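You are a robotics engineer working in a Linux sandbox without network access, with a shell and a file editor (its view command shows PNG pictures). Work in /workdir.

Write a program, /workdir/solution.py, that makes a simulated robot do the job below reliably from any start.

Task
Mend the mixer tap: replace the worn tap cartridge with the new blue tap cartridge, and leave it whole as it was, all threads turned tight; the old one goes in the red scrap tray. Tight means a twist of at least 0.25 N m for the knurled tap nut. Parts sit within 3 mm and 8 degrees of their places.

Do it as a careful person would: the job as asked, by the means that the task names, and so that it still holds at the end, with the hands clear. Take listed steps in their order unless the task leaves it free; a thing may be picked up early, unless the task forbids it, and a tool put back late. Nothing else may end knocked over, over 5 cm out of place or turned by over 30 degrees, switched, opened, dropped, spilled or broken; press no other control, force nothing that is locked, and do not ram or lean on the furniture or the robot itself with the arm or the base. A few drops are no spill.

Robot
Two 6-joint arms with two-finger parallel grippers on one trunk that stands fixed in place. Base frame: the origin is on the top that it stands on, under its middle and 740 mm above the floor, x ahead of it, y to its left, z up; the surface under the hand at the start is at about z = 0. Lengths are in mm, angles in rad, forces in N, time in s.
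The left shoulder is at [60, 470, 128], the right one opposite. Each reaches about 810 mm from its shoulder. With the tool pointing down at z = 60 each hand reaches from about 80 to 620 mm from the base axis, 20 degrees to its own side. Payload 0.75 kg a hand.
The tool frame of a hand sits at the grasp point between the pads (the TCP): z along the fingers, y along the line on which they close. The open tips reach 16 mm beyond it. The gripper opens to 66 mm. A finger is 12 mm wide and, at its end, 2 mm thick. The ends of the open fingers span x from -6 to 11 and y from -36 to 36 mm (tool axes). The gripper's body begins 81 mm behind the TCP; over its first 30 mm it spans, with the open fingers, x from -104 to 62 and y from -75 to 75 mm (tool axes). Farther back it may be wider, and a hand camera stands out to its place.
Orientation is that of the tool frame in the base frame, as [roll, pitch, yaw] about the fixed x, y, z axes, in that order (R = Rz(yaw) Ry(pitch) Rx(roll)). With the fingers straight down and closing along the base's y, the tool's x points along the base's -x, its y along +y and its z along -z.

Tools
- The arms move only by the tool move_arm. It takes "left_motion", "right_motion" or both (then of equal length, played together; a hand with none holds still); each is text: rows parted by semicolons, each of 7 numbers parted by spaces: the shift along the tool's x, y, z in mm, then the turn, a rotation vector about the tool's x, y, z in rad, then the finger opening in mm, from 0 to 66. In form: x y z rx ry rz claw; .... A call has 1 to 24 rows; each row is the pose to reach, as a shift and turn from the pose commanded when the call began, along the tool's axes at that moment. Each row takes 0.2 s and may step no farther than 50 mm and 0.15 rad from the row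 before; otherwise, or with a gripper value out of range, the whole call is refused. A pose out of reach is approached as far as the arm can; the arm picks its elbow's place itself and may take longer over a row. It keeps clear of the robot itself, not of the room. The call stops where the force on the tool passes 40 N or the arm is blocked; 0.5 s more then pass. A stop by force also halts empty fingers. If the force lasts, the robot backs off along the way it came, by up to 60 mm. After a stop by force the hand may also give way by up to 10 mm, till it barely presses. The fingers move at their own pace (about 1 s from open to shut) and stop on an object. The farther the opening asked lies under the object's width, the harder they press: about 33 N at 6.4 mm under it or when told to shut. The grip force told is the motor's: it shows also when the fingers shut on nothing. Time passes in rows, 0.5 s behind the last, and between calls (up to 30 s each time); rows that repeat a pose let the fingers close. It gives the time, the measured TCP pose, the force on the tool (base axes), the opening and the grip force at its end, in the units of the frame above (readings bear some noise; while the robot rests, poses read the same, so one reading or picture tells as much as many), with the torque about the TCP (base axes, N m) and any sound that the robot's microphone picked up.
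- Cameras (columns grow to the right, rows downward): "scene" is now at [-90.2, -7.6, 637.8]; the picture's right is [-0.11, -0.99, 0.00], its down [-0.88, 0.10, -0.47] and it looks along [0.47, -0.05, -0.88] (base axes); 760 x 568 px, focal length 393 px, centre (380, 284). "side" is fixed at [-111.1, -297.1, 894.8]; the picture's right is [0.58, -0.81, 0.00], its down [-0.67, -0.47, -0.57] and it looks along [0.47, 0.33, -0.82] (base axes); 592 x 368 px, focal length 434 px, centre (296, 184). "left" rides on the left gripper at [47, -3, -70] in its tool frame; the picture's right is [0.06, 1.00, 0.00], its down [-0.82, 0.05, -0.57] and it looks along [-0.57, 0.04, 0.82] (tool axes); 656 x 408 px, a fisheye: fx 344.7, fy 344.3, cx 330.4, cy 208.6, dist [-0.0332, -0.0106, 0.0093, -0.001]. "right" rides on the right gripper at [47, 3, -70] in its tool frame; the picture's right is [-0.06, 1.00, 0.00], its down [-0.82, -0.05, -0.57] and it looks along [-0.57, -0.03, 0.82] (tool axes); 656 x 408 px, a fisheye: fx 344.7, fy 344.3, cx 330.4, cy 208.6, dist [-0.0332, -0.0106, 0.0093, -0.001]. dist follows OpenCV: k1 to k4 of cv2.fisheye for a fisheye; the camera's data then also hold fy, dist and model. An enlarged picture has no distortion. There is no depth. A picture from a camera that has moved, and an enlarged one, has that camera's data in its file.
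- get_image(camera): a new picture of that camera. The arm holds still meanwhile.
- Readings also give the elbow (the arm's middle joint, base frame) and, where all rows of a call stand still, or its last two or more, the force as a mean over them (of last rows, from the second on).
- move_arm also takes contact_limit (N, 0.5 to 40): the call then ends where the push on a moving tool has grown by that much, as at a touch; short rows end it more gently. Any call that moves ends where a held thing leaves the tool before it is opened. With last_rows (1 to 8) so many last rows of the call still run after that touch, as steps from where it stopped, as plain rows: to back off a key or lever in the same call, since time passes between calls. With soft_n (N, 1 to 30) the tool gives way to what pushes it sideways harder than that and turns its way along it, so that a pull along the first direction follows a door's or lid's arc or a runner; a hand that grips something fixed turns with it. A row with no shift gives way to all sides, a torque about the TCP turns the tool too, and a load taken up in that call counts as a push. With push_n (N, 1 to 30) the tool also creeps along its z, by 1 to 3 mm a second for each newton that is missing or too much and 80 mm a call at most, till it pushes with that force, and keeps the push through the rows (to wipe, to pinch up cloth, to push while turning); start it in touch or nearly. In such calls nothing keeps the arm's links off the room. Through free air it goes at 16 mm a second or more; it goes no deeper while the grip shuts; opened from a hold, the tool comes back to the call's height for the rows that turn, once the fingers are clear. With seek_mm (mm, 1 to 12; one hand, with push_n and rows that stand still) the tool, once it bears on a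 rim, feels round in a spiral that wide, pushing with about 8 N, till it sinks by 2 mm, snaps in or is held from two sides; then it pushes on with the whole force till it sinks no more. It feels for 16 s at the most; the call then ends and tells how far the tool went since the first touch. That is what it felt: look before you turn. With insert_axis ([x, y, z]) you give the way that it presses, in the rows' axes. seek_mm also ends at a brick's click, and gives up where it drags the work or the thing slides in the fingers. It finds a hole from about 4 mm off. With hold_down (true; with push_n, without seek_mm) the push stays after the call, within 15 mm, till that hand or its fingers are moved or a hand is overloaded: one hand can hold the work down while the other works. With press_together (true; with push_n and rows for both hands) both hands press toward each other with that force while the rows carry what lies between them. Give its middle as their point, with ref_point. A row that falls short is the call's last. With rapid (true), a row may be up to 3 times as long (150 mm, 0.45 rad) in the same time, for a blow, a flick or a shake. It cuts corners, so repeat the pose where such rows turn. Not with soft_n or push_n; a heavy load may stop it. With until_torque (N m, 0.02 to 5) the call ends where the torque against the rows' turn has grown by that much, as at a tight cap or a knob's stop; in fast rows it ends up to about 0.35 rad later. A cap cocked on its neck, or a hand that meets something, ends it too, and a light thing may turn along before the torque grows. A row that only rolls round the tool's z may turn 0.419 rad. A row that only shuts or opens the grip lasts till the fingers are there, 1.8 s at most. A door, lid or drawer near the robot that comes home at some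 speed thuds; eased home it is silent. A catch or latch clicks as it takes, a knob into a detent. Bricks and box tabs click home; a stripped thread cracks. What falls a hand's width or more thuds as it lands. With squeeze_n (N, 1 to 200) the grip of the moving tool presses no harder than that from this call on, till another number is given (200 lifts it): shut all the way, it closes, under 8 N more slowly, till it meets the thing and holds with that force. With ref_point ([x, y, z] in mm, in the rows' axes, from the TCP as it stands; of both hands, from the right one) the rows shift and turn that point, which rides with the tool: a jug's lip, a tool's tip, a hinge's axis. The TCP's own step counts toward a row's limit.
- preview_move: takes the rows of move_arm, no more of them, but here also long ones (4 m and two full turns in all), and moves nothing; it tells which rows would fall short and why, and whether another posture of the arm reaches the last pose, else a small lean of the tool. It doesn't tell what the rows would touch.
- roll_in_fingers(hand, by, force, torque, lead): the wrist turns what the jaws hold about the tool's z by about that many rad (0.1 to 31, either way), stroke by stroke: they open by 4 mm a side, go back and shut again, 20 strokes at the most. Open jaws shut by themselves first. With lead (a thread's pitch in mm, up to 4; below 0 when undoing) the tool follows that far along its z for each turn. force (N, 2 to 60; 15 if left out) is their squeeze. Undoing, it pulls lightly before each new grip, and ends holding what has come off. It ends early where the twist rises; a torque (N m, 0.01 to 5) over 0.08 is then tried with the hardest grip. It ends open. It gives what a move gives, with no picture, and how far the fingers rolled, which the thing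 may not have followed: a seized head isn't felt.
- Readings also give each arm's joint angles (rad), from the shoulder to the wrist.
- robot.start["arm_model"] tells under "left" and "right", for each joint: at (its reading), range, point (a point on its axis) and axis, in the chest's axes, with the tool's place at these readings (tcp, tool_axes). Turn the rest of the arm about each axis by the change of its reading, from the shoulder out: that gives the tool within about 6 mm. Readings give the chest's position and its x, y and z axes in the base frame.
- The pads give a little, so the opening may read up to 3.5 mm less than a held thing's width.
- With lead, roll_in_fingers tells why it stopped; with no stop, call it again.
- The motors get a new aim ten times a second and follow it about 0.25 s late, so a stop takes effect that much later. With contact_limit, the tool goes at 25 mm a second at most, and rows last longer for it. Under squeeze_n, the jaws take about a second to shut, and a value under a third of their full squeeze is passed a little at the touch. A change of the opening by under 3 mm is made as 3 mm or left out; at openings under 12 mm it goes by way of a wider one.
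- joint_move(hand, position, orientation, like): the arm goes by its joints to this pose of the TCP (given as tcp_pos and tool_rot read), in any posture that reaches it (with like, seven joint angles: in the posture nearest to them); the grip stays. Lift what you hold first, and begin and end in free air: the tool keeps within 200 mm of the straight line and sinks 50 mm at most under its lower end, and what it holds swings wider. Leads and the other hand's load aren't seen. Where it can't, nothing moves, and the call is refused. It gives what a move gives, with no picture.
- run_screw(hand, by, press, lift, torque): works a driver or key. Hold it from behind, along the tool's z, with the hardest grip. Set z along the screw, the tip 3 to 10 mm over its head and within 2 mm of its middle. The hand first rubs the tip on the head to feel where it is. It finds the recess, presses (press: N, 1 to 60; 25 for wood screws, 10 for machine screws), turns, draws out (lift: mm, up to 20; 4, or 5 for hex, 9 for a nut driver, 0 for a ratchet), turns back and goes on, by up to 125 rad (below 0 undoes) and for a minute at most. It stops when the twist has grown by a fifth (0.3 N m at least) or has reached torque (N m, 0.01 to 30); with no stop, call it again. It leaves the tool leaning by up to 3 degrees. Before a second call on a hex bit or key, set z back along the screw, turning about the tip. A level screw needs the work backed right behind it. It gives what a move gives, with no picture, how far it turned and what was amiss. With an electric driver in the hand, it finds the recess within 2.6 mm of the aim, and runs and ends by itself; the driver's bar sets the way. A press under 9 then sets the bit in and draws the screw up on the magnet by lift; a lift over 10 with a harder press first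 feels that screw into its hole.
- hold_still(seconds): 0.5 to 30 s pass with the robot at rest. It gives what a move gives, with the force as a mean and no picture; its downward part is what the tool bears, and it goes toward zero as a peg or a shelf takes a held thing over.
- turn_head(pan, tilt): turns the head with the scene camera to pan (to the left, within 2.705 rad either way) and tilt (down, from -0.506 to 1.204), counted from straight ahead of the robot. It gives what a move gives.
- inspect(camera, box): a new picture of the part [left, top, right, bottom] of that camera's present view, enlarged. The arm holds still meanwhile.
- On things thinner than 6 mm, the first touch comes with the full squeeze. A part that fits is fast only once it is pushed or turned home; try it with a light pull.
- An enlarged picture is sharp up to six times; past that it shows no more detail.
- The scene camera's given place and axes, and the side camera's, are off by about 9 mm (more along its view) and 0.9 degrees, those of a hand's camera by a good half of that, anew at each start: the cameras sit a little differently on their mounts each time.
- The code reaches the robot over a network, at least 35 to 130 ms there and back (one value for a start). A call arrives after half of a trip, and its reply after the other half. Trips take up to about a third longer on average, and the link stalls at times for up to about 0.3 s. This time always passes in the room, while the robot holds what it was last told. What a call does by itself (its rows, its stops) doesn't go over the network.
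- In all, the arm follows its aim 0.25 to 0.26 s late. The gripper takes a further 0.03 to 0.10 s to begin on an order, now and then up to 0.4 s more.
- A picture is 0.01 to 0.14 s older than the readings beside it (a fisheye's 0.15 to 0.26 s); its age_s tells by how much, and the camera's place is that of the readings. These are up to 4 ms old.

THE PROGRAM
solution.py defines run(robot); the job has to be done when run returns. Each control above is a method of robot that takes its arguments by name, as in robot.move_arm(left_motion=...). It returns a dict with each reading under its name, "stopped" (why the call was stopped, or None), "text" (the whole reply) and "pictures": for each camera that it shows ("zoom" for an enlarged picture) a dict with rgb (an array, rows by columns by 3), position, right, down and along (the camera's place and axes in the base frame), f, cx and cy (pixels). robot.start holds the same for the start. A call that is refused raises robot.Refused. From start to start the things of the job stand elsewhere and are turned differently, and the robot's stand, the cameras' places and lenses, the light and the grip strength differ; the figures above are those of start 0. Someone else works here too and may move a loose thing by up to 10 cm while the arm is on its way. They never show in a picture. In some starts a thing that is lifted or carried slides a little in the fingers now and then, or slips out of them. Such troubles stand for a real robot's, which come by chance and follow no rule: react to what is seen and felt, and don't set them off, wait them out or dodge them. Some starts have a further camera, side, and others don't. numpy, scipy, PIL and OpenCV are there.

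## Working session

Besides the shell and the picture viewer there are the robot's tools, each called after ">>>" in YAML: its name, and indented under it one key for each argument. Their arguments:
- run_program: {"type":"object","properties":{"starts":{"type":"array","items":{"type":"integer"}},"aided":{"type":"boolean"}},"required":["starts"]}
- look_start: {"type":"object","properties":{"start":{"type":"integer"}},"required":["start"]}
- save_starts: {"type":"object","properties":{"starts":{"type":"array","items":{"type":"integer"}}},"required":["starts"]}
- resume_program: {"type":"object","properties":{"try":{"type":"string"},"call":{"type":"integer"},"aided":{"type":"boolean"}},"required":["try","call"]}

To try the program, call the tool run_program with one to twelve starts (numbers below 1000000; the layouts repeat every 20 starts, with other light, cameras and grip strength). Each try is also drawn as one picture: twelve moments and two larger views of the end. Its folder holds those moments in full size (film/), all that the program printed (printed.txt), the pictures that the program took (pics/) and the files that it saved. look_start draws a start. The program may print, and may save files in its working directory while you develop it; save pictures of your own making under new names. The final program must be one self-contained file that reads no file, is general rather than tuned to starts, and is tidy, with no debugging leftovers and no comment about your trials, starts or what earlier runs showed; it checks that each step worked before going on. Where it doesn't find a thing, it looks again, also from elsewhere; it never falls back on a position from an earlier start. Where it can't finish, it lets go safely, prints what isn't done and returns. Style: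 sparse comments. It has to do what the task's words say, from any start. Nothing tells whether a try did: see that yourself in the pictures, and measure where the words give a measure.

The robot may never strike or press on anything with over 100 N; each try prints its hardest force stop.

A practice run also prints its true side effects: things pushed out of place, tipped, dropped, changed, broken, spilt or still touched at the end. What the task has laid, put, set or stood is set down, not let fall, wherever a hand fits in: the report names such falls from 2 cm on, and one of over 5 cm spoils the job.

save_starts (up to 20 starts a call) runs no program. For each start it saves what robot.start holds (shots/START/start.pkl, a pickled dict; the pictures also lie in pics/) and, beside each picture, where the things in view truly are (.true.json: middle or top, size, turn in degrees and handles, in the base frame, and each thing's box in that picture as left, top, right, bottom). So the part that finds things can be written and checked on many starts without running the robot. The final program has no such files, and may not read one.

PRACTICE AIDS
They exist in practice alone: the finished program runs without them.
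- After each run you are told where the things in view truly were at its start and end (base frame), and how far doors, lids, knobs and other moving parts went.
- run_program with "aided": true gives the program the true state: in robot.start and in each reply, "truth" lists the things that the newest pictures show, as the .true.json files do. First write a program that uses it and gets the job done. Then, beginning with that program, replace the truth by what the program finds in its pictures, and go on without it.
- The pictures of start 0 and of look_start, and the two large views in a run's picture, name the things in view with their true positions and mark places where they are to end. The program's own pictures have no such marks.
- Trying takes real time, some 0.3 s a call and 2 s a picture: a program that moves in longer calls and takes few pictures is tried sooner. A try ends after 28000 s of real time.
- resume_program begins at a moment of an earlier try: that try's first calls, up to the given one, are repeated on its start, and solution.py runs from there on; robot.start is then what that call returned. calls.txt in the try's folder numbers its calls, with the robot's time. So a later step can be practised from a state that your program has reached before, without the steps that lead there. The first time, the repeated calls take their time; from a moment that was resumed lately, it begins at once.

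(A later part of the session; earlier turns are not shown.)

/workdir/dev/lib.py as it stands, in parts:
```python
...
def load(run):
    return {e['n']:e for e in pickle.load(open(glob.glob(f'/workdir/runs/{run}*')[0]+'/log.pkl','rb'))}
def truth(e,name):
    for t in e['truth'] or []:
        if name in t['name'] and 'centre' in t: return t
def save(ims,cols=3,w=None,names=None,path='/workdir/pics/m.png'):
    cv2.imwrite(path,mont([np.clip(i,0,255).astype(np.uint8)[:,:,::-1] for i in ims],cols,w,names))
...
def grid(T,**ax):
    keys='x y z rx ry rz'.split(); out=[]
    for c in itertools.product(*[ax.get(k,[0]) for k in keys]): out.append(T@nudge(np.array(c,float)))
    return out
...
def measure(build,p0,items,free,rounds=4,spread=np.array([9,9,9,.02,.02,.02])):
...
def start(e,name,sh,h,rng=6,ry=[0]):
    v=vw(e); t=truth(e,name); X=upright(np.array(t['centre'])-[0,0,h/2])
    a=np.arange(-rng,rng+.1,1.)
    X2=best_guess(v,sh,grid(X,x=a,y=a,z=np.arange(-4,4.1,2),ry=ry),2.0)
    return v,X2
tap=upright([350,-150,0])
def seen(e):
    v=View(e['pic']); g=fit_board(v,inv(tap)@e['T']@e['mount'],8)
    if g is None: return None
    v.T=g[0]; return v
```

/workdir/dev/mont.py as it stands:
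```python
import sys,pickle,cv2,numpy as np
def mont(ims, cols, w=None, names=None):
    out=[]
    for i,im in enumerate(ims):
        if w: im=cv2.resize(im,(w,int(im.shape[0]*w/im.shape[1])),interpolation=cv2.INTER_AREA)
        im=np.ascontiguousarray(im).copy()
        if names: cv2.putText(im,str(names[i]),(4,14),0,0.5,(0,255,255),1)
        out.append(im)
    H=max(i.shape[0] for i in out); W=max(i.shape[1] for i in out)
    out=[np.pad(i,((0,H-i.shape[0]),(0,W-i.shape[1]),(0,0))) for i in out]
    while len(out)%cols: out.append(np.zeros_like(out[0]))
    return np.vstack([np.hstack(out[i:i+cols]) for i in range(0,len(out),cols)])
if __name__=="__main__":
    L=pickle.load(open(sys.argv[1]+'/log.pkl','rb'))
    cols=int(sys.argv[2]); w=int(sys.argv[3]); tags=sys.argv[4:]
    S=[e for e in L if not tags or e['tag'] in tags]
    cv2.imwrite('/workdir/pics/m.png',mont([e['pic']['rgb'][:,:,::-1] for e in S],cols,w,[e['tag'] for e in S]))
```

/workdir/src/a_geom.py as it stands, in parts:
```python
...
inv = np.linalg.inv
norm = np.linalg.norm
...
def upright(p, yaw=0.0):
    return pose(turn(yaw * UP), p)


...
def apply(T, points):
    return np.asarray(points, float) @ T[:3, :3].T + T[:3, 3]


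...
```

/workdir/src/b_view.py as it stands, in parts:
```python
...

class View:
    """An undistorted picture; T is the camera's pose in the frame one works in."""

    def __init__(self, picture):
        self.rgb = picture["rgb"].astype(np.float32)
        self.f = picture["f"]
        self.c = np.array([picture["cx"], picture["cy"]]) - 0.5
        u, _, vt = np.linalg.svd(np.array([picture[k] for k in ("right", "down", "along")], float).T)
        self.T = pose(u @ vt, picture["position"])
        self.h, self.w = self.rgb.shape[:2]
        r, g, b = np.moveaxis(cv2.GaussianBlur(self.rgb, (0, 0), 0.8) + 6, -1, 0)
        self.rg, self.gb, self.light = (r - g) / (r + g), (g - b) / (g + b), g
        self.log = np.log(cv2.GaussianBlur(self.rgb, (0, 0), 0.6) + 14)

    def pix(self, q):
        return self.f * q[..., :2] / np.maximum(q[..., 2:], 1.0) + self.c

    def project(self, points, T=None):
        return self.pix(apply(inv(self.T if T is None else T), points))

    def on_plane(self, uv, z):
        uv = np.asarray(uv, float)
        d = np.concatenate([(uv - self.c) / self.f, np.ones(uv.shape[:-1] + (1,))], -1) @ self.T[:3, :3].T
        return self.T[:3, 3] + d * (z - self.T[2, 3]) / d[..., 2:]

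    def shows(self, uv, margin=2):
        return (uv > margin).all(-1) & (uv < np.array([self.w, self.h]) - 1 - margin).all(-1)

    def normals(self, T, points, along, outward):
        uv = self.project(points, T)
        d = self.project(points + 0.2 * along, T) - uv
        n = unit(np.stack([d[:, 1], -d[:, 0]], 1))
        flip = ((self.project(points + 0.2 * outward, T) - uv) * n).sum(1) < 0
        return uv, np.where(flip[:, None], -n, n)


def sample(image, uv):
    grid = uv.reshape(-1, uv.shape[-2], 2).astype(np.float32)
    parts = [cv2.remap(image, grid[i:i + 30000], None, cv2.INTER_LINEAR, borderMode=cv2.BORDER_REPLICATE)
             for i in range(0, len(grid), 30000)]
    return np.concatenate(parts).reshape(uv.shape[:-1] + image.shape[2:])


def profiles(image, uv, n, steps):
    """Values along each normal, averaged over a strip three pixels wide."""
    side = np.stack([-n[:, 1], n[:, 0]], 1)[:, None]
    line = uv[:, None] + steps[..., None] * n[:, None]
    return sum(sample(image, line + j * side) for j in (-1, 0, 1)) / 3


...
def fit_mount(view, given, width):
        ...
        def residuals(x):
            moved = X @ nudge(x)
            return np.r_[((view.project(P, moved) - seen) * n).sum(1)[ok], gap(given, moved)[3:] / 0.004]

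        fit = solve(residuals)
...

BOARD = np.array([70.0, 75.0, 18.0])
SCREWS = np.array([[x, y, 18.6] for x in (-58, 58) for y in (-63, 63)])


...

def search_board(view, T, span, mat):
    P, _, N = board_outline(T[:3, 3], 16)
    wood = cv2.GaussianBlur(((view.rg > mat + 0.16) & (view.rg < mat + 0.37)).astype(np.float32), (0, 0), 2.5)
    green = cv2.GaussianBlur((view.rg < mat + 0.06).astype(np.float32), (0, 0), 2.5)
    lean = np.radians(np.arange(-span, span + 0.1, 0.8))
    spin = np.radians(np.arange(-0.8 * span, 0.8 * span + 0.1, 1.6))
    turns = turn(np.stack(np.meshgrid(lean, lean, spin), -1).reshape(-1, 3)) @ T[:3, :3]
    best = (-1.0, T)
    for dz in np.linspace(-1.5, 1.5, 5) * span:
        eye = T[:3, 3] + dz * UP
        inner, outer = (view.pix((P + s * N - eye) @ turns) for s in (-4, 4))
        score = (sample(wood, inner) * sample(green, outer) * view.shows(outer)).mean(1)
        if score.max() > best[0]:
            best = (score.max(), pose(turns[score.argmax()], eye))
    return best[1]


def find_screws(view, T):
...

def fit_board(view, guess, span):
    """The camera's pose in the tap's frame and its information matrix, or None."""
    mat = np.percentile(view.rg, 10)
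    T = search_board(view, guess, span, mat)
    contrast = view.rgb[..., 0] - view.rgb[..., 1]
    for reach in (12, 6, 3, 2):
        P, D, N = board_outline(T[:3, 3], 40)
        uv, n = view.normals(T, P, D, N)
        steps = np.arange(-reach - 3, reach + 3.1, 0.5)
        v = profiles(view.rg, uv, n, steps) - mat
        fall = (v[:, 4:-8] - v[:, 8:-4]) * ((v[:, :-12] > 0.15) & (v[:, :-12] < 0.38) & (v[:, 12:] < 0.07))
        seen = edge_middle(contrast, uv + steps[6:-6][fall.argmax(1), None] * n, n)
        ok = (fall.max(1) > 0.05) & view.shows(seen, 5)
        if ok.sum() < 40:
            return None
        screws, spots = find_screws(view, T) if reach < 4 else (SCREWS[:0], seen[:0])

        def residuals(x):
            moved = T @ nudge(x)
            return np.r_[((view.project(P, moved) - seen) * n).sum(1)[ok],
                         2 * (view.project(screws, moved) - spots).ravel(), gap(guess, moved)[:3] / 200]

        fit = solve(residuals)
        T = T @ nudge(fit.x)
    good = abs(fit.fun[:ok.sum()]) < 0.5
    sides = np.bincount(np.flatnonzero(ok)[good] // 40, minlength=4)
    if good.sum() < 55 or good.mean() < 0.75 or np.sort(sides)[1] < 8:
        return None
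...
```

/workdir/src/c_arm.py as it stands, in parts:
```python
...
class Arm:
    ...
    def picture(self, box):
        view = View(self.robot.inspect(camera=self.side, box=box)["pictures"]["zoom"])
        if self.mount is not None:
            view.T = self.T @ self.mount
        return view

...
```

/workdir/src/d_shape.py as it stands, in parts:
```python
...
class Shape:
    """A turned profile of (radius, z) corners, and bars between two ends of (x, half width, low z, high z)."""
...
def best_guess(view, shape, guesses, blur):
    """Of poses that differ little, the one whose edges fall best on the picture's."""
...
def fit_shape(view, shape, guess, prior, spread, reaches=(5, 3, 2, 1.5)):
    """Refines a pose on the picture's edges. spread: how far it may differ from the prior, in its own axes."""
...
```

View /workdir/pics/m.png

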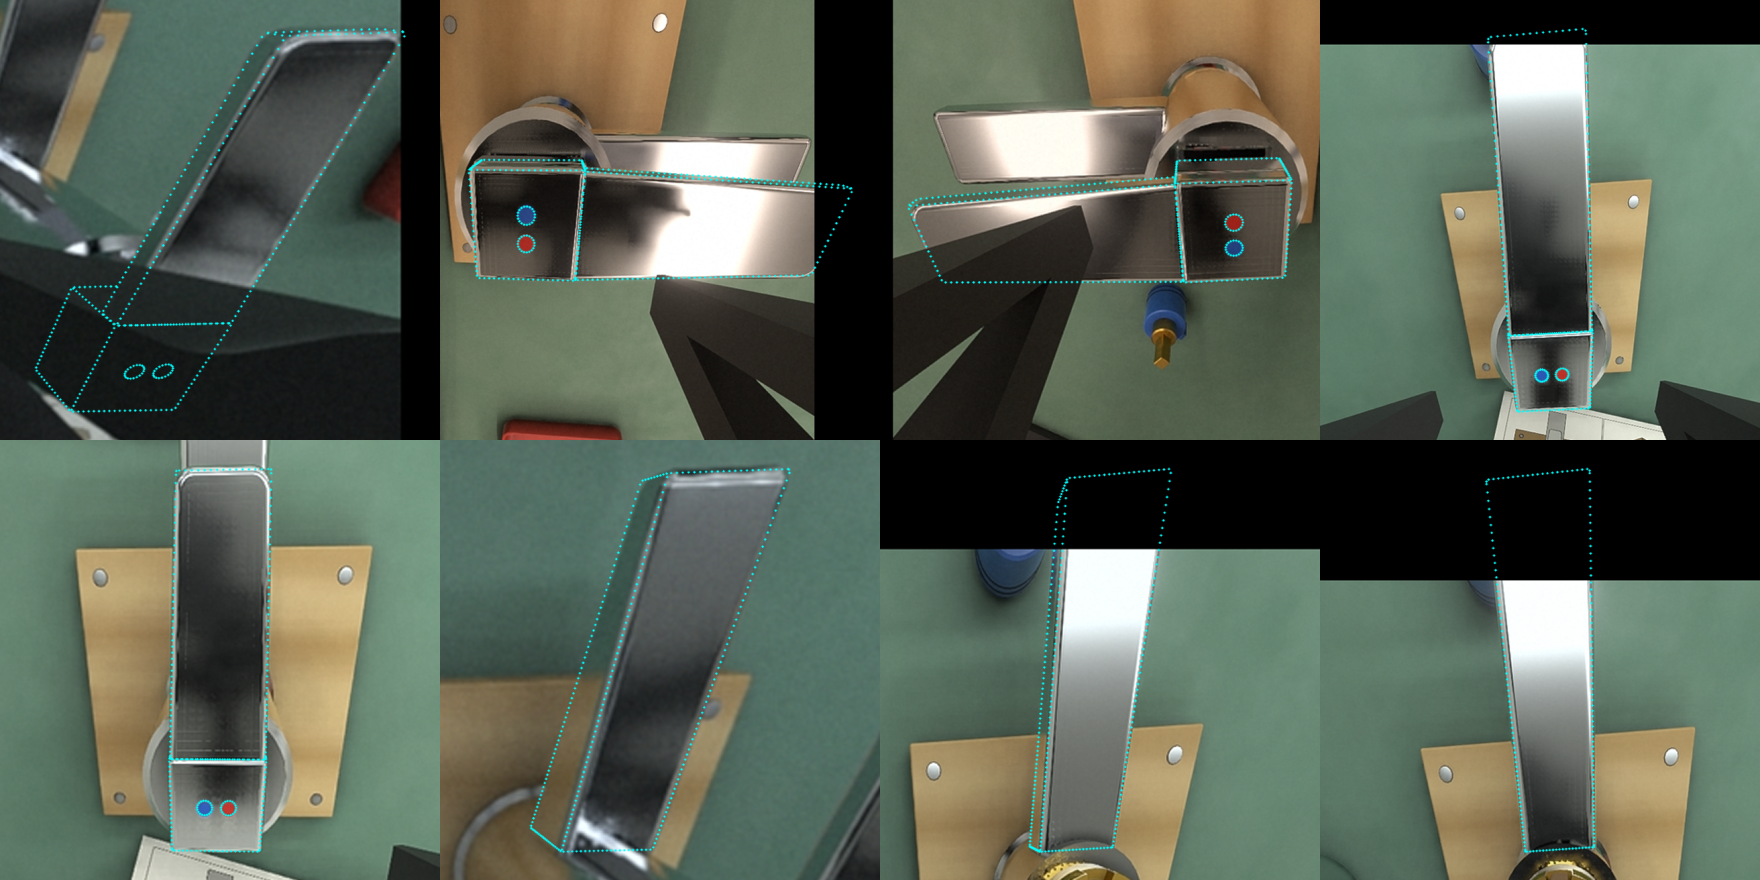

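```bash
cd /workdir && python - <<'E'
s=open('src/b_view.py').read()
s=s.replace('''def fit_board(view, guess, span):
    """The camera's pose in the tap's frame and its information matrix, or None."""
''','''def find_spout(view, T, mat):
    """The spout's two long edges: their points, normals and places in the picture."""
    x = np.linspace(-118, -32, 30)
    P = np.array([[a, side * SPOUT[1], SPOUT[2]] for side in (-1, 1) for a in x])
    uv, n = view.normals(T, P, np.array([1.0, 0, 0]), P * [0, 1, 0])
    steps = np.arange(9, -6.1, -0.5)
    v = profiles(view.log, uv, n, steps)
    change = norm(v[:, 2:] - v[:, :-2], axis=-1)
    peak = (change[:, 1:-1] > 0.12) & (change[:, 1:-1] > change[:, 2:])
    i, k = np.arange(len(P)), peak.argmax(1)
    a, b, c = (change[i, k + j] for j in range(3))
    at = steps[2:-2][k] - 0.25 * np.clip((c - a) / np.maximum(2 * b - a - c, 1e-6), -1, 1)
    ok = peak.any(1) & (abs(at) < 4.5) & view.shows(uv, 10) & (sample(view.rg, uv + 8 * n) < mat + 0.37)
    ok = np.tile(ok[:30] & ok[30:] & (abs(at[:30] + at[30:]) < 2.5), 2)
    return P[ok], n[ok], (uv + at[:, None] * n)[ok]


def fit_board(view, guess, span, spout):
    """The camera's pose in the tap's frame and its information matrix, or None."""
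''')
s=s.replace('''BOARD = np.array([70.0, 75.0, 18.0])
''','''BOARD = np.array([70.0, 75.0, 18.0])
SPOUT = np.array([-124.0, 16.0, 85.4])
''')
s=s.replace('''        screws, spots = find_screws(view, T) if reach < 4 else (SCREWS[:0], seen[:0])

''','''        screws, spots = find_screws(view, T) if reach < 4 else (SCREWS[:0], seen[:0])
        Q, m, marks = find_spout(view, T, mat)
        weight = 0.5 * (spout and reach < 4 and abs(T[1, 3]) < 14 and len(Q) > 20)

''')
s=s.replace('''            return np.r_[((view.project(P, moved) - seen) * n).sum(1)[ok],
                         2 * (view.project(screws''','''            wide = np.reshape(((view.project(Q, moved) - marks) * m).sum(1), (2, -1))
            return np.r_[((view.project(P, moved) - seen) * n).sum(1)[ok], weight * (wide[0] - wide[1]),
                         2 * (view.project(screws''')
open('src/b_view.py','w').write(s)
E
sed -i "s/def seen(e):/def seen(e,sp=False):/; s/g=fit_board(v,inv(tap)@e\['T'\]@e\['mount'\],8)/g=fit_board(v,inv(tap)@e['T']@e['mount'],8,sp)/" dev/lib.py
cat > src/e_parts.py <<'E'
NUT = Shape([(21, 0), (25.2, 0), (25.2, 25.8), (24.2, 27), (10, 27), (10, 23), (21, 23)])
RING = Shape([(10, 0), (15, 0), (15, 9.5), (14.5, 10), (10, 10)])
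DOME = Shape([(26, 0), (28, 0), (28, 58.1), (25, 61.2), (8, 61.2), (8, 59), (26, 59)])
CARTRIDGE = Shape([(0, 0), (15.5, 0), (15.5, 39), (14.5, 40), (9, 40), (9, 53), (8, 54), (0, 54)],
                  [(-3.9, 3.9, 54, 79.7), (3.9, 3.9, 54, 79.7), (-19.2, 3.3, 16, 34.4), (-15, 3.3, 16, 34.4)])
LEVER = Shape([], [(-15.5, 15.2, 0, 20.5), (15.5, 15.2, 0, 20.5), (-83.3, 11.5, 15, 20.4), (-15.5, 15, 14, 20.5)],
              [(2.5, 0, 4, 21.2), (2.5, 0, -4, 21.2)])


E
cat > dev/t15.py <<'E'
exec(open('/workdir/dev/lib.py').read())
L5,L6,L8,L9=load('005'),load('006'),load('008'),load('009')
def f(v,sh,z):
    X=upright([0,0,z]); a=np.arange(-3,3.1,.5)
    X=best_guess(v,sh,grid(X,x=a,y=a,z=a),1.5); X,q=fit_shape(v,sh,X,upright([0,0,z]),np.array([9,9,9,.001,.001,.001])); return X[:3,3],round(q,2)
for L,ns,sh,z in ((L5,[96],RING,144),(L6,[49,56,58],RING,144),(L6,[76,83,85],NUT,117),(L5,[49,56,66,68],DOME,100),(L6,[29,36],DOME,100),(L8,[21,26,31],CARTRIDGE,100)):
    for n in ns: print(n,*[f(seen(L[n],sp),sh,z) for sp in (0,1)])
for n in (1,4,11,13,15,19,26):
    e=L9[n]; t=truth(e,'nut')
    o=[]
    for sp in (0,1):
        v=seen(e,sp); X=upright(np.array(t['centre'])-[350,-150,13.5]); a=np.arange(-3,3.1,1)
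        X=best_guess(v,NUT,grid(X,x=a,y=a,z=a,ry=np.arange(-.15,.16,.03)),1.5); X,q=fit_shape(v,NUT,X,X,np.array([9,9,9,.1,.1,.001])); o+=[apply(X,[0,0,13.5]),np.degrees(X[:2,2]),round(q,2)]
    print(n,*o,np.array(t['centre'])-[350,-150,0],t['tilt'])
E
python dev/t15.py
```

```text
96 (array([  0.26,  -0.1 , 143.07]), np.float64(0.54)) (array([  0.26,  -0.03, 143.07]), np.float64(0.54))
49 (array([  0.4 ,  -0.23, 142.85]), np.float64(0.56)) (array([  0.4 ,  -0.23, 142.85]), np.float64(0.56))
56 (array([  0.49,  -1.  , 142.38]), np.float64(0.58)) (array([  0.49,  -1.  , 142.38]), np.float64(0.58))
58 (array([  0.79,  -0.62, 142.51]), np.float64(0.55)) (array([  0.79,  -0.62, 142.51]), np.float64(0.55))
76 (array([  0.43,   0.01, 116.58]), np.float64(0.62)) (array([  0.43,   0.01, 116.58]), np.float64(0.62))
83 (array([  0.69,  -0.6 , 116.33]), np.float64(0.7)) (array([  0.69,  -0.6 , 116.33]), np.float64(0.7))
85 (array([  0.58,  -0.78, 116.39]), np.float64(0.75)) (array([  0.58,  -0.78, 116.39]), np.float64(0.75))
49 (array([  0.26,  -0.29, 100.3 ]), np.float64(0.74)) (array([  0.19,  -0.14, 100.32]), np.float64(0.74))
56 (array([  0.3 ,  -0.52, 100.07]), np.float64(0.64)) (array([  0.3 ,  -0.52, 100.07]), np.float64(0.64))
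66 (array([  0.01,  -0.32, 100.05]), np.float64(0.63)) (array([  0.01,  -0.32, 100.05]), np.float64(0.63))
68 (array([ 0.08, -0.65, 99.98]), np.float64(0.61)) (array([ 0.08, -0.65, 99.98]), np.float64(0.61))
29 (array([ -0.12,  -0.87, 100.13]), np.float64(0.66)) (array([ -0.12,  -0.87, 100.13]), np.float64(0.66))
36 (array([-0.04, -1.24, 99.97]), np.float64(0.63)) (array([-0.04, -1.24, 99.97]), np.float64(0.63))
21 (array([  0.52,  -0.08, 100.05]), np.float64(0.72)) (array([ 0.56,  0.04, 99.89]), np.float64(0.74))
26 (array([ 0.63, -0.24, 99.62]), np.float64(0.76)) (array([ 0.63,  0.08, 99.59]), np.float64(0.76))
31 (array([ 0.65,  0.22, 99.42]), np.float64(0.6)) (array([ 0.63,  0.42, 99.41]), np.float64(0.6))
1 [  5.07   0.19 208.06] [-0.9 -0.4] 0.76 [  4.88   0.97 208.06] [-0.97 -0.19] 0.76 [  4.   1. 209.] 1
4 [  1.32   0.09 197.2 ] [-1.17 -1.16] 0.75 [  1.32   2.03 197.16] [-1.18 -0.61] 0.75 [  0.   2. 198.] 2
11 [  1.84   1.57 171.02] [-0.86 -0.63] 0.75 [  1.84   1.57 171.02] [-0.86 -0.63] 0.75 [  1.   3. 172.] 1
13 [  3.41   2.28 143.1 ] [ 5.84 -0.92] 0.71 [  3.41   2.28 143.1 ] [ 5.84 -0.92] 0.71 [  3.   3. 144.] 6
15 [  2.21   0.72 142.3 ] [ 6.19 -0.49] 0.72 [  2.21   0.72 142.3 ] [ 6.19 -0.49] 0.72 [  2.   2. 143.] 6
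19 [  2.55  -0.42 197.43] [ 7.22 -0.15] 0.74 [  2.54   2.42 197.38] [7.22 0.63] 0.74 [  1.   3. 199.] 7
26 [ -0.01   2.7  175.22] [7.11 0.02] 0.74 [ -0.07   4.5  175.16] [7.11 0.61] 0.74 [ -1.   5. 176.] 7
```

```bash
cd /workdir && python - <<'E'
s=open('src/b_view.py').read()
s=s.replace("np.arange(9, -6.1, -0.5)","np.arange(11, -9.1, -0.5)").replace("(abs(at) < 4.5) & view.shows(uv, 10) & (sample(view.rg, uv + 8 * n)","(abs(at) < 7.5) & view.shows(uv, 4) & (sample(view.rg, uv + 10 * n)").replace("< 2.5), 2)","< 3.5), 2)").replace("len(Q) > 20","len(Q) > 12")
open('src/b_view.py','w').write(s)
E
cat > dev/t16.py <<'E'
exec(open('/workdir/dev/lib.py').read())
L5,L6,L8,L9=load('005'),load('006'),load('008'),load('009')
for e in (L6[56],L6[83],L5[66],L6[36],L9[11],L9[4]):
    v=seen(e); Q,m,k=find_spout(v,v.T,np.percentile(v.rg,10)); w=np.reshape(((v.project(Q)-k)*m).sum(1),(2,-1)); print(v.T[:3,3],len(Q),w[:,::3])
E
python dev/t16.py; python dev/t15.py | cut -c1-170
```

```text
[-45.26   1.76 228.43] 26 [[-2.46 -2.16 -2.06 -3.03 -1.46]
 [ 2.78  1.69  1.67  0.3  -0.82]]
[-47.96   1.94 199.92] 20 [[-2.42 -2.26 -2.26 -2.99]
 [ 1.33  1.68  1.3  -0.23]]
[-48.12   2.93 215.42] 28 [[-1.45 -1.25 -1.36 -2.54 -0.76]
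 [ 2.07  0.94  1.24 -0.86 -0.58]]
[-44.46   0.33 216.53] 24 [[-2.58 -2.51 -5.37 -3.55]
 [ 2.71  2.    2.2   0.43]]
[-45.83   3.27 246.46] 34 [[-4.46 -1.89 -1.62 -1.56 -2.57 -1.41]
 [ 2.6   1.63  1.41  1.1  -0.35  0.01]]
[-46.7    1.4  272.42] 44 [[-5.17 -2.55 -2.37 -2.44 -3.54 -3.4  -1.88 -1.68]
 [ 2.94 -0.12  2.09  2.02  0.35  0.89  0.93  1.03]]
96 (array([  0.26,  -0.1 , 143.06]), np.float64(0.54)) (array([  0.24,  -0.04, 143.09]), np.float64(0.54))
49 (array([  0.39,  -0.23, 142.9 ]), np.float64(0.55)) (array([  0.37,  -0.01, 142.9 ]), np.float64(0.55))
56 (array([  0.49,  -1.  , 142.38]), np.float64(0.58)) (array([  0.47,  -0.02, 142.4 ]), np.float64(0.57))
58 (array([  0.79,  -0.62, 142.51]), np.float64(0.55)) (array([  0.82,   0.22, 142.47]), np.float64(0.55))
76 (array([  0.43,   0.01, 116.59]), np.float64(0.63)) (array([  0.43,   0.03, 116.58]), np.float64(0.63))
83 (array([  0.69,  -0.6 , 116.33]), np.float64(0.7)) (array([  0.6 ,   0.04, 116.36]), np.float64(0.72))
85 (array([  0.58,  -0.78, 116.39]), np.float64(0.75)) (array([  0.55,   0.04, 116.39]), np.float64(0.73))
49 (array([  0.26,  -0.29, 100.31]), np.float64(0.74)) (array([  0.19,  -0.15, 100.32]), np.float64(0.74))
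56 (array([  0.3 ,  -0.52, 100.07]), np.float64(0.64)) (array([  0.27,   0.04, 100.08]), np.float64(0.64))
66 (array([  0.01,  -0.32, 100.05]), np.float64(0.63)) (array([ -0.03,   0.11, 100.03]), np.float64(0.62))
68 (array([ 0.07, -0.64, 99.98]), np.float64(0.61)) (array([ 0.11,  0.04, 99.97]), np.float64(0.62))
29 (array([ -0.12,  -0.87, 100.13]), np.float64(0.66)) (array([ -0.44,  -0.29, 100.21]), np.float64(0.66))
36 (array([-0.04, -1.24, 99.97]), np.float64(0.62)) (array([-0.1 , -0.31, 99.98]), np.float64(0.62))
21 (array([  0.52,  -0.08, 100.05]), np.float64(0.72)) (array([ 0.54,  0.02, 99.93]), np.float64(0.75))
26 (array([ 0.63, -0.23, 99.61]), np.float64(0.75)) (array([ 0.63,  0.05, 99.59]), np.float64(0.75))
31 (array([ 0.65,  0.22, 99.42]), np.float64(0.6)) (array([ 0.63,  0.39, 99.41]), np.float64(0.61))
1 [  5.07   0.19 208.06] [-0.9 -0.4] 0.76 [  4.87   0.96 208.06] [-0.96 -0.19] 0.76 [  4.   1. 209.] 1
4 [  1.32   0.09 197.2 ] [-1.17 -1.16] 0.75 [  1.34   2.01 197.16] [-1.17 -0.61] 0.75 [  0.   2. 198.] 2
11 [  1.84   1.57 171.02] [-0.86 -0.63] 0.75 [  1.87   2.52 170.98] [-0.85 -0.32] 0.75 [  1.   3. 172.] 1
13 [  3.41   2.28 143.1 ] [ 5.84 -0.91] 0.71 [  3.42   3.22 143.04] [ 5.85 -0.58] 0.71 [  3.   3. 144.] 6
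15 [  2.21   0.72 142.3 ] [ 6.18 -0.49] 0.72 [  2.2    1.71 142.28] [ 6.19 -0.12] 0.71 [  2.   2. 143.] 6
19 [  2.55  -0.42 197.43] [ 7.22 -0.15] 0.74 [  2.56   2.34 197.38] [7.23 0.61] 0.74 [  1.   3. 199.] 7
26 [ -0.01   2.7  175.22] [7.11 0.02] 0.74 [ -0.04   4.45 175.16] [7.12 0.59] 0.74 [ -1.   5. 176.] 7
```

```bash
cd /workdir && cat > dev/t11.py <<'E'
exec(open('/workdir/dev/lib.py').read())
L5,L6,L8,L9=load('005'),load('006'),load('008'),load('009')
S=lambda e:seen(e,True)
def zoomed(L,a,b):
    v=S(L[a]); w=View(L[b]['pic']); w.T=v.T@inv(View(L[a]['pic']).T)@w.T; return w
def go(name,build,p,views,z0,free,spread=(.03,.03,.03,.001,.001,.01),ims=None):
    sh=build(**p); items=[(v,upright([0,0,z0])) for v in views]
    sh,Xs=measure(build,p,items,free,rounds=6,spread=np.array(spread))
    print(name,[X[:3,3] for X in Xs])
nut=lambda R,r1,c,H:Shape([(0,0),(R,0),(R,H-c),(r1,H),(0,H)])
go('nut',nut,dict(R=25.1,r1=24.,c=1.1,H=27.3),[zoomed(L5,96,97),S(L6[49]),S(L6[83]),S(L5[96]),S(L6[76]),S(L6[56])],117,['R','r1','c','H'])
ring=lambda R,ri,c,H,c2:Shape([(ri,0),(R,0),(R,H-c),(R-c,H),(ri+c2,H),(ri,H-c2)])
go('ring',ring,dict(R=15,ri=10,c=.5,H=9.5,c2=.5),[zoomed(L5,96,97),S(L6[49]),S(L6[56]),S(L5[96])],144,['R','ri','c','H','c2'])
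cart=lambda R,H,c,rc,Hc,s,Ht,lx,ly,l1,l0:Shape([(0,0),(R,0),(R,H-c),(R-c,H),(rc,H),(rc,Hc-c),(rc-c,Hc),(0,Hc)],[(-s,s,Hc,Ht),(s,s,Hc,Ht),(-lx,ly,l0,l1),(-15,ly,l0,l1)])
go('cart',cart,dict(R=15.4,H=40,c=1,rc=9,Hc=54,s=3.9,Ht=80.1,lx=19.3,ly=3.2,l1=34.1,l0=18),[zoomed(L8,26,27),S(L8[21]),S(L8[26])],100,['R','H','c','rc','Hc','s','Ht','lx','ly','l1'])
# held nut
nut=lambda R,r1,c,rh,t,ri,b:Shape([(ri,b),(R,b),(R,27-c),(r1,27),(rh,27),(rh,27-t),(ri,27-t)])
p=dict(R=25.1,r1=24.0,c=1.1,rh=10,t=3.5,ri=21,b=0.0)
items=[]
for e in (L8[5],L9[1],L9[4],L9[11],L9[19]):
    v=S(e); t=truth(e,'nut'); X=upright(np.array(t['centre'])-[350,-150,13.5]); a=np.arange(-3,3.1,1)
    X=best_guess(v,NUT,grid(X,x=a,y=a,z=a,ry=np.arange(-.15,.16,.03)),1.5); items.append((v,X))
sh,Xs=measure(nut,p,items,['R','c','rh','t','ri','b'],spread=np.array([9,9,9,.1,.1,.001]))
print([apply(X,[0,0,13.5]) for X in Xs])
E
python dev/t11.py
```

```text
{'R': 24.87, 'r1': 23.83, 'c': 1.13, 'H': 27.33} [np.float64(0.69), np.float64(0.7), np.float64(0.82), np.float64(0.73), np.float64(0.7), np.float64(0.68)]
nut [array([  0.05,  -0.03, 117.03]), array([  0.05,   0.01, 117.02]), array([ -0.02,   0.04, 116.94]), array([  0.02,  -0.  , 117.01]), array([  0.03,  -0.  , 117.01]), array([ -0.01,   0.01, 116.99])]
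{'R': 14.86, 'ri': 10.32, 'c': 0.48, 'H': 9.4, 'c2': 0.03} [np.float64(0.69), np.float64(0.78), np.float64(0.76), np.float64(0.75)]
ring [array([  0.04,  -0.03, 144.03]), array([  0.05,  -0.  , 144.02]), array([ -0.04,   0.04, 143.97]), array([  0.02,  -0.01, 144.01])]
{'R': 15.46, 'H': 40.0, 'c': 1.06, 'rc': 8.98, 'Hc': 54.27, 's': 3.87, 'Ht': 80.38, 'lx': 19.27, 'ly': 3.19, 'l1': 34.78, 'l0': 18.0} [np.float64(0.71), np.float64(0.73), np.float64(0.75)]
cart [array([-0.15, -0.3 , 99.94]), array([  0.08,   0.01, 100.02]), array([  0.08,   0.  , 100.03])]
{'R': 25.01, 'r1': 24.0, 'c': 1.1, 'rh': 9.92, 't': 3.28, 'ri': 21.61, 'b': 0.24} [np.float64(0.88), np.float64(0.85), np.float64(0.86), np.float64(0.86), np.float64(0.82)]
[array([  4.09,   0.44, 207.9 ]), array([  4.51,   1.02, 208.46]), array([  0.99,   2.03, 197.55]), array([  1.54,   2.54, 171.37]), array([  2.19,   2.34, 197.84])]
```

```bash
cd /workdir && cat > src/e_parts.py <<'E'
NUT = Shape([(21.5, 0), (24.9, 0), (24.9, 26.2), (23.85, 27.3), (9.9, 27.3), (9.9, 24), (21.5, 24)])
RING = Shape([(10.3, 0), (14.9, 0), (14.9, 8.9), (14.4, 9.4), (10.3, 9.4)])
DOME = Shape([(26, 0), (28, 0), (28, 58.1), (25, 61.2), (8, 61.2), (8, 59), (26, 59)])
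CARTRIDGE = Shape([(0, 0), (15.5, 0), (15.5, 39), (14.5, 40), (9, 40), (9, 53.2), (8, 54.2), (0, 54.2)],
                  [(-3.9, 3.9, 54.2, 80.3), (3.9, 3.9, 54.2, 80.3), (-19.3, 3.2, 16, 34.7), (-15, 3.2, 16, 34.7)])
LEVER = Shape([], [(-15.5, 15.2, 0, 20.5), (15.5, 15.2, 0, 20.5), (-83.3, 11.5, 15, 20.4), (-15.5, 15, 14, 20.5)],
              [(2.5, 0, 4, 21.2), (2.5, 0, -4, 21.2)])


E
cat > dev/t17.py <<'E'
exec(open('/workdir/dev/lib.py').read())
def shot(s):
    st=pickle.load(open(f'/workdir/shots/{s}/start.pkl','rb'))
    T={}
    for f in glob.glob(f'/workdir/shots/{s}/pics/*.true.json'):
        tr=json.load(open(f)); tr=tr if isinstance(tr,list) else tr['things']
        for t in tr:
            if 'centre' in t: T[t['name']]=t
    return st,T
if __name__=="__main__":
  for s in range(20):
    st,T=shot(s); c=np.array(T['chrome dome']['centre']); v=View(st['pictures']['scene'])
    m=v.rg<np.percentile(v.rg,15); mr,mg=np.median(v.rg[m]),np.median(v.gb[m])
    def col(p): uv=v.project(np.array([p],float))[None]; return np.array([sample(v.rg,uv)[0,0]-mr,sample(v.gb,uv)[0,0]-mg])
    b=T.get('blue tap cartridge'); l=T.get('mixer tap leaflet')
    print(s,c[:2],'blue',b and (np.array(b['centre'][:2])-c[:2],b['yaw']),'leaf',l and (np.array(l['centre'][:2])-c[:2],l['yaw']),'mat',np.array([mr,mg]),'wood',col([c[0]-40,c[1]+55,18]),'tray',col(T['red scrap tray']['centre']),'blue',b and col([*b['centre'][:2],25]),'L',np.round(st['left_tcp_pos']),'R',np.round(st['right_tcp_pos']),st['head pan, tilt'],'side' in st['pictures'])
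E
python dev/t17.py | sed 's/array//g; s/  */ /g'
```

```text
0 [ 350. -150.] blue (([-137., -22.]), -172.0) leaf None mat [-0.11 0.11] wood [0.2 0.08] tray [ 0.55 -0. ] blue [-0.18 -0.36] L [301. 470. 325.] R [ 338. -326. 316.] [-0.108, 1.084] True
1 [ 300. -100.] blue (([ -40., -146.]), 42.0) leaf (([197., 107.]), -94.0) mat [-0.1 0.08] wood [0.21 0.11] tray [ 0.54 -0.01] blue [-0.13 -0.33] L [300. 470. 325.] R [ 282. -212. 316.] [0.176, 1.114] True
2 [ 200. -100.] blue (([ -26., -122.]), 169.0) leaf (([233., 54.]), -93.0) mat [-0.1 0.09] wood [0.2 0.08] tray [ 0.53 -0.02] blue [-0.13 -0.31] L [300. 470. 325.] R [ 285. -306. 316.] [0.274, 1.201] True
3 [250. -50.] blue (([-146., -204.]), -64.0) leaf (([221., -78.]), -103.0) mat [-0.12 0.09] wood [0.21 0.1 ] tray [ 0.53 -0.01] blue [0.18 0.16] L [280. 71. 314.] R [ 300. -187. 315.] [-0.042, 1.19] True
4 [250. -50.] blue (([-131., -278.]), -171.0) leaf (([220., 53.]), -88.0) mat [-0.13 0.07] wood [0.2 0.1] tray [ 0.55 -0.02] blue [0.2 0.21] L [276. 86. 314.] R [ 292. -199. 315.] [-0.211, 1.107] True
5 [ 250. -150.] blue (([-123., 35.]), 137.0) leaf (([ 224., -130.]), -100.0) mat [-0.11 0.09] wood [0.2 0.09] tray [ 0.52 -0.02] blue [ 0.04 -0.22] L [301. 470. 325.] R [ 310. -281. 316.] [-0.117, 1.173] True
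6 [ 200. -100.] blue (([ -22., -124.]), -26.0) leaf (([228., 41.]), -83.0) mat [-0.12 0.07] wood [0.2 0.08] tray [ 0.54 -0.02] blue [-0.14 -0.3 ] L [301. 470. 325.] R [ 308. -282. 316.] [0.188, 0.969] True
7 [ 200. -100.] blue (([-145., -175.]), -77.0) leaf (([222., 111.]), -72.0) mat [-0.1 0.09] wood [0.22 0.12] tray [ 0.52 -0.02] blue [0.28 0.45] L [301. 470. 325.] R [ 308. -283. 316.] [-0.159, 1.007] True
8 [250. -50.] blue (([ -18., -256.]), -105.0) leaf (([ 261., -123.]), -95.0) mat [-0.11 0.1 ] wood [0.22 0.11] tray [ 0.53 -0.02] blue [ 0.02 -0.04] L [279. 76. 314.] R [ 283. -212. 316.] [0.098, 0.883] True
9 [250. -50.] blue (([ -10., -138.]), 80.0) leaf (([246., 97.]), -109.0) mat [-0.11 0.09] wood [0.21 0.08] tray [ 0.54 -0.03] blue [ 0.01 -0.02] L [268. 108. 315.] R [ 265. -115. 315.] [0.154, 1.04] True
10 [ 200. -100.] blue (([ -83., -148.]), 154.0) leaf (([222., 40.]), -100.0) mat [-0.1 0.12] wood [0.22 0.11] tray [ 0.52 -0.02] blue [-0.12 -0.32] L [301. 471. 344.] R [ 310. -281. 347.] [-0.25, 1.122] True
11 [250. -50.] blue (([ 74., -232.]), 14.0) leaf (([279., 75.]), -83.0) mat [-0.12 0.07] wood [0.21 0.09] tray [ 0.55 -0.02] blue [-0.07 -0.3 ] L [276. 86. 315.] R [ 298. -190. 315.] [-0.002, 1.037] True
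12 [250. -50.] blue (([ 2., -221.]), 23.0) leaf (([271., 51.]), -101.0) mat [-0.11 0.08] wood [0.23 0.11] tray [ 0.53 -0.01] blue [0.19 0.15] L [300. 471. 325.] R [ 288. -204. 316.] [0.066, 0.916] True
13 [ 200. -100.] blue (([ 37., -138.]), 34.0) leaf (([240., 120.]), -96.0) mat [-0.12 0.06] wood [0.2 0.1] tray [ 0.53 -0.01] blue [ 0. -0.15] L [300. 471. 325.] R [ 344. -350. 316.] [-0.237, 1.201] True
14 [ 350. -150.] blue (([-154., -22.]), 154.0) leaf (([221., -95.]), -88.0) mat [-0.14 0.07] wood [0.21 0.1 ] tray [ 0.56 -0.02] blue [-0.01 -0.22] L [300. 470. 325.] R [ 309. -281. 316.] [-0.29, 0.801] True
15 [ 200. -100.] blue (([ -12., -130.]), 60.0) leaf (([265., -39.]), -98.0) mat [-0.12 0.08] wood [0.2 0.08] tray [ 0.54 -0.02] blue [-0. -0.05] L [301. 470. 325.] R [ 324. -301. 316.] [0.073, 1.121] True
16 [250. -50.] blue (([-140., -239.]), -81.0) leaf (([220., -5.]), -108.0) mat [-0.13 0.05] wood [0.21 0.09] tray [ 0.54 -0.02] blue [ 0.01 -0.03] L [278. 78. 314.] R [ 289. -204. 316.] [-0.155, 0.93] True
17 [250. -50.] blue (([ -29., -211.]), -63.0) leaf (([233., -34.]), -70.0) mat [-0.1 0.1] wood [0.23 0.14] tray [ 0.52 -0.01] blue [-0.09 -0.26] L [300. 471. 326.] R [ 255. -135. 315.] [0.143, 0.96] True
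18 [250. -50.] blue (([ -7., -199.]), 22.0) leaf (([298., -24.]), -87.0) mat [-0.1 0.1] wood [0.21 0.1 ] tray [ 0.53 -0.01] blue [ 0. -0.01] L [276. 87. 314.] R [ 286. -208. 316.] [0.101, 1.063] True
19 [250. -50.] blue (([ -64., -184.]), 33.0) leaf (([253., -42.]), -84.0) mat [-0.12 0.08] wood [0.2 0.08] tray [ 0.54 -0.01] blue [-0. -0.04] L [300. 470. 325.] R [ 295. -194. 315.] [0.089, 0.909] True
```

```bash
cd /workdir && python - <<'E'
s=open('src/b_view.py').read()
old=s[s.index("        r, g, b = np.moveaxis"):s.index("    def pix(self")]
new='''        self.log = np.log(cv2.GaussianBlur(self.rgb, (0, 0), 0.6) + 14)
        r, g, b = np.moveaxis(cv2.GaussianBlur(self.rgb, (0, 0), 0.8) + 6, -1, 0)
        red, yellow = (r - g) / (r + g), (g - b) / (g + b)
        mat = (red < -0.045) & (yellow > -0.01) & (yellow < 0.22) & (g > 35)
        self.light = g
        self.red = red - np.median(np.r_[red[mat], [-0.11] * 999])
        self.yellow = yellow - np.median(np.r_[yellow[mat], [0.09] * 999])

    def mask(self, colour):
        """Colours are told by their difference from the green mat's."""
        (a, b), (c, d) = COLOURS[colour]
        return ((self.red > a) & (self.red < b) & (self.yellow > c) & (self.yellow < d)).astype(np.float32)

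'''
s=s.replace(old,new)
s=s.replace('''class View:
''','''COLOURS = {"mat": ((-0.09, 0.055), (-0.06, 0.1)), "red": ((0.41, 2), (-0.25, 0.15)), "blue": ((-1, 0.07), (-2, -0.2)),
           "brass": ((0.08, 0.38), (0.24, 2)), "wood": ((0.16, 0.38), (-0.02, 0.22)), "grey": ((0.055, 0.17), (-0.18, -0.01))}


class View:
''')
s=s.replace("def search_board(view, T, span, mat):","def search_board(view, T, span):")
s=s.replace('''    wood = cv2.GaussianBlur(((view.rg > mat + 0.16) & (view.rg < mat + 0.37)).astype(np.float32), (0, 0), 2.5)
    green = cv2.GaussianBlur((view.rg < mat + 0.06).astype(np.float32), (0, 0), 2.5)
''','''    wood, green = (cv2.GaussianBlur(view.mask(colour), (0, 0), 2.5) for colour in ("wood", "mat"))
''')
s=s.replace("def find_spout(view, T, mat):","def find_spout(view, T):").replace("(sample(view.rg, uv + 10 * n) < mat + 0.37)","(sample(view.red, uv + 10 * n) < 0.37)")
s=s.replace('''    mat = np.percentile(view.rg, 10)
    T = search_board(view, guess, span, mat)''','''    T = search_board(view, guess, span)''').replace("profiles(view.rg, uv, n, steps) - mat","profiles(view.red, uv, n, steps)").replace("find_spout(view, T, mat)","find_spout(view, T)")
s=s.replace("(v[:, :-12] > 0.15) & (v[:, :-12] < 0.38) & (v[:, 12:] < 0.07)","(v[:, :-12] > 0.14) & (v[:, :-12] < 0.37) & (v[:, 12:] < 0.06)")
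open('src/b_view.py','w').write(s)
E
cat >> dev/lib.py <<'E'
def shot(s):
    st=pickle.load(open(f'/workdir/shots/{s}/start.pkl','rb'))
    T={}
    for f in glob.glob(f'/workdir/shots/{s}/pics/*.true.json'):
        tr=json.load(open(f)); tr=tr if isinstance(tr,list) else tr['things']
        for t in tr:
            if 'centre' in t: T[t['name']]=t
    return st,T
def classes(v):
    im=np.zeros_like(v.rgb)
    for k,c in dict(mat=(0,110,0),red=(255,0,0),blue=(0,0,255),brass=(255,255,0),wood=(170,100,40),grey=(200,200,200)).items(): im[v.mask(k)>0]=c
    return im
E
cat > dev/t18.py <<'E'
exec(open('/workdir/dev/lib.py').read())
L8=load('008'); L5=load('005')
vs=[View(shot(s)[0]['pictures']['scene']) for s in (7,10,14,16)]+[View(L8[28]['pic']),View(L8[40]['pic']),View(L8[15]['pic']),View(L5[89]['pic'])]
save([v.rgb for v in vs[:4]]+[classes(v) for v in vs],4,440)
E
python dev/t18.py
```

```text
(no output)
```

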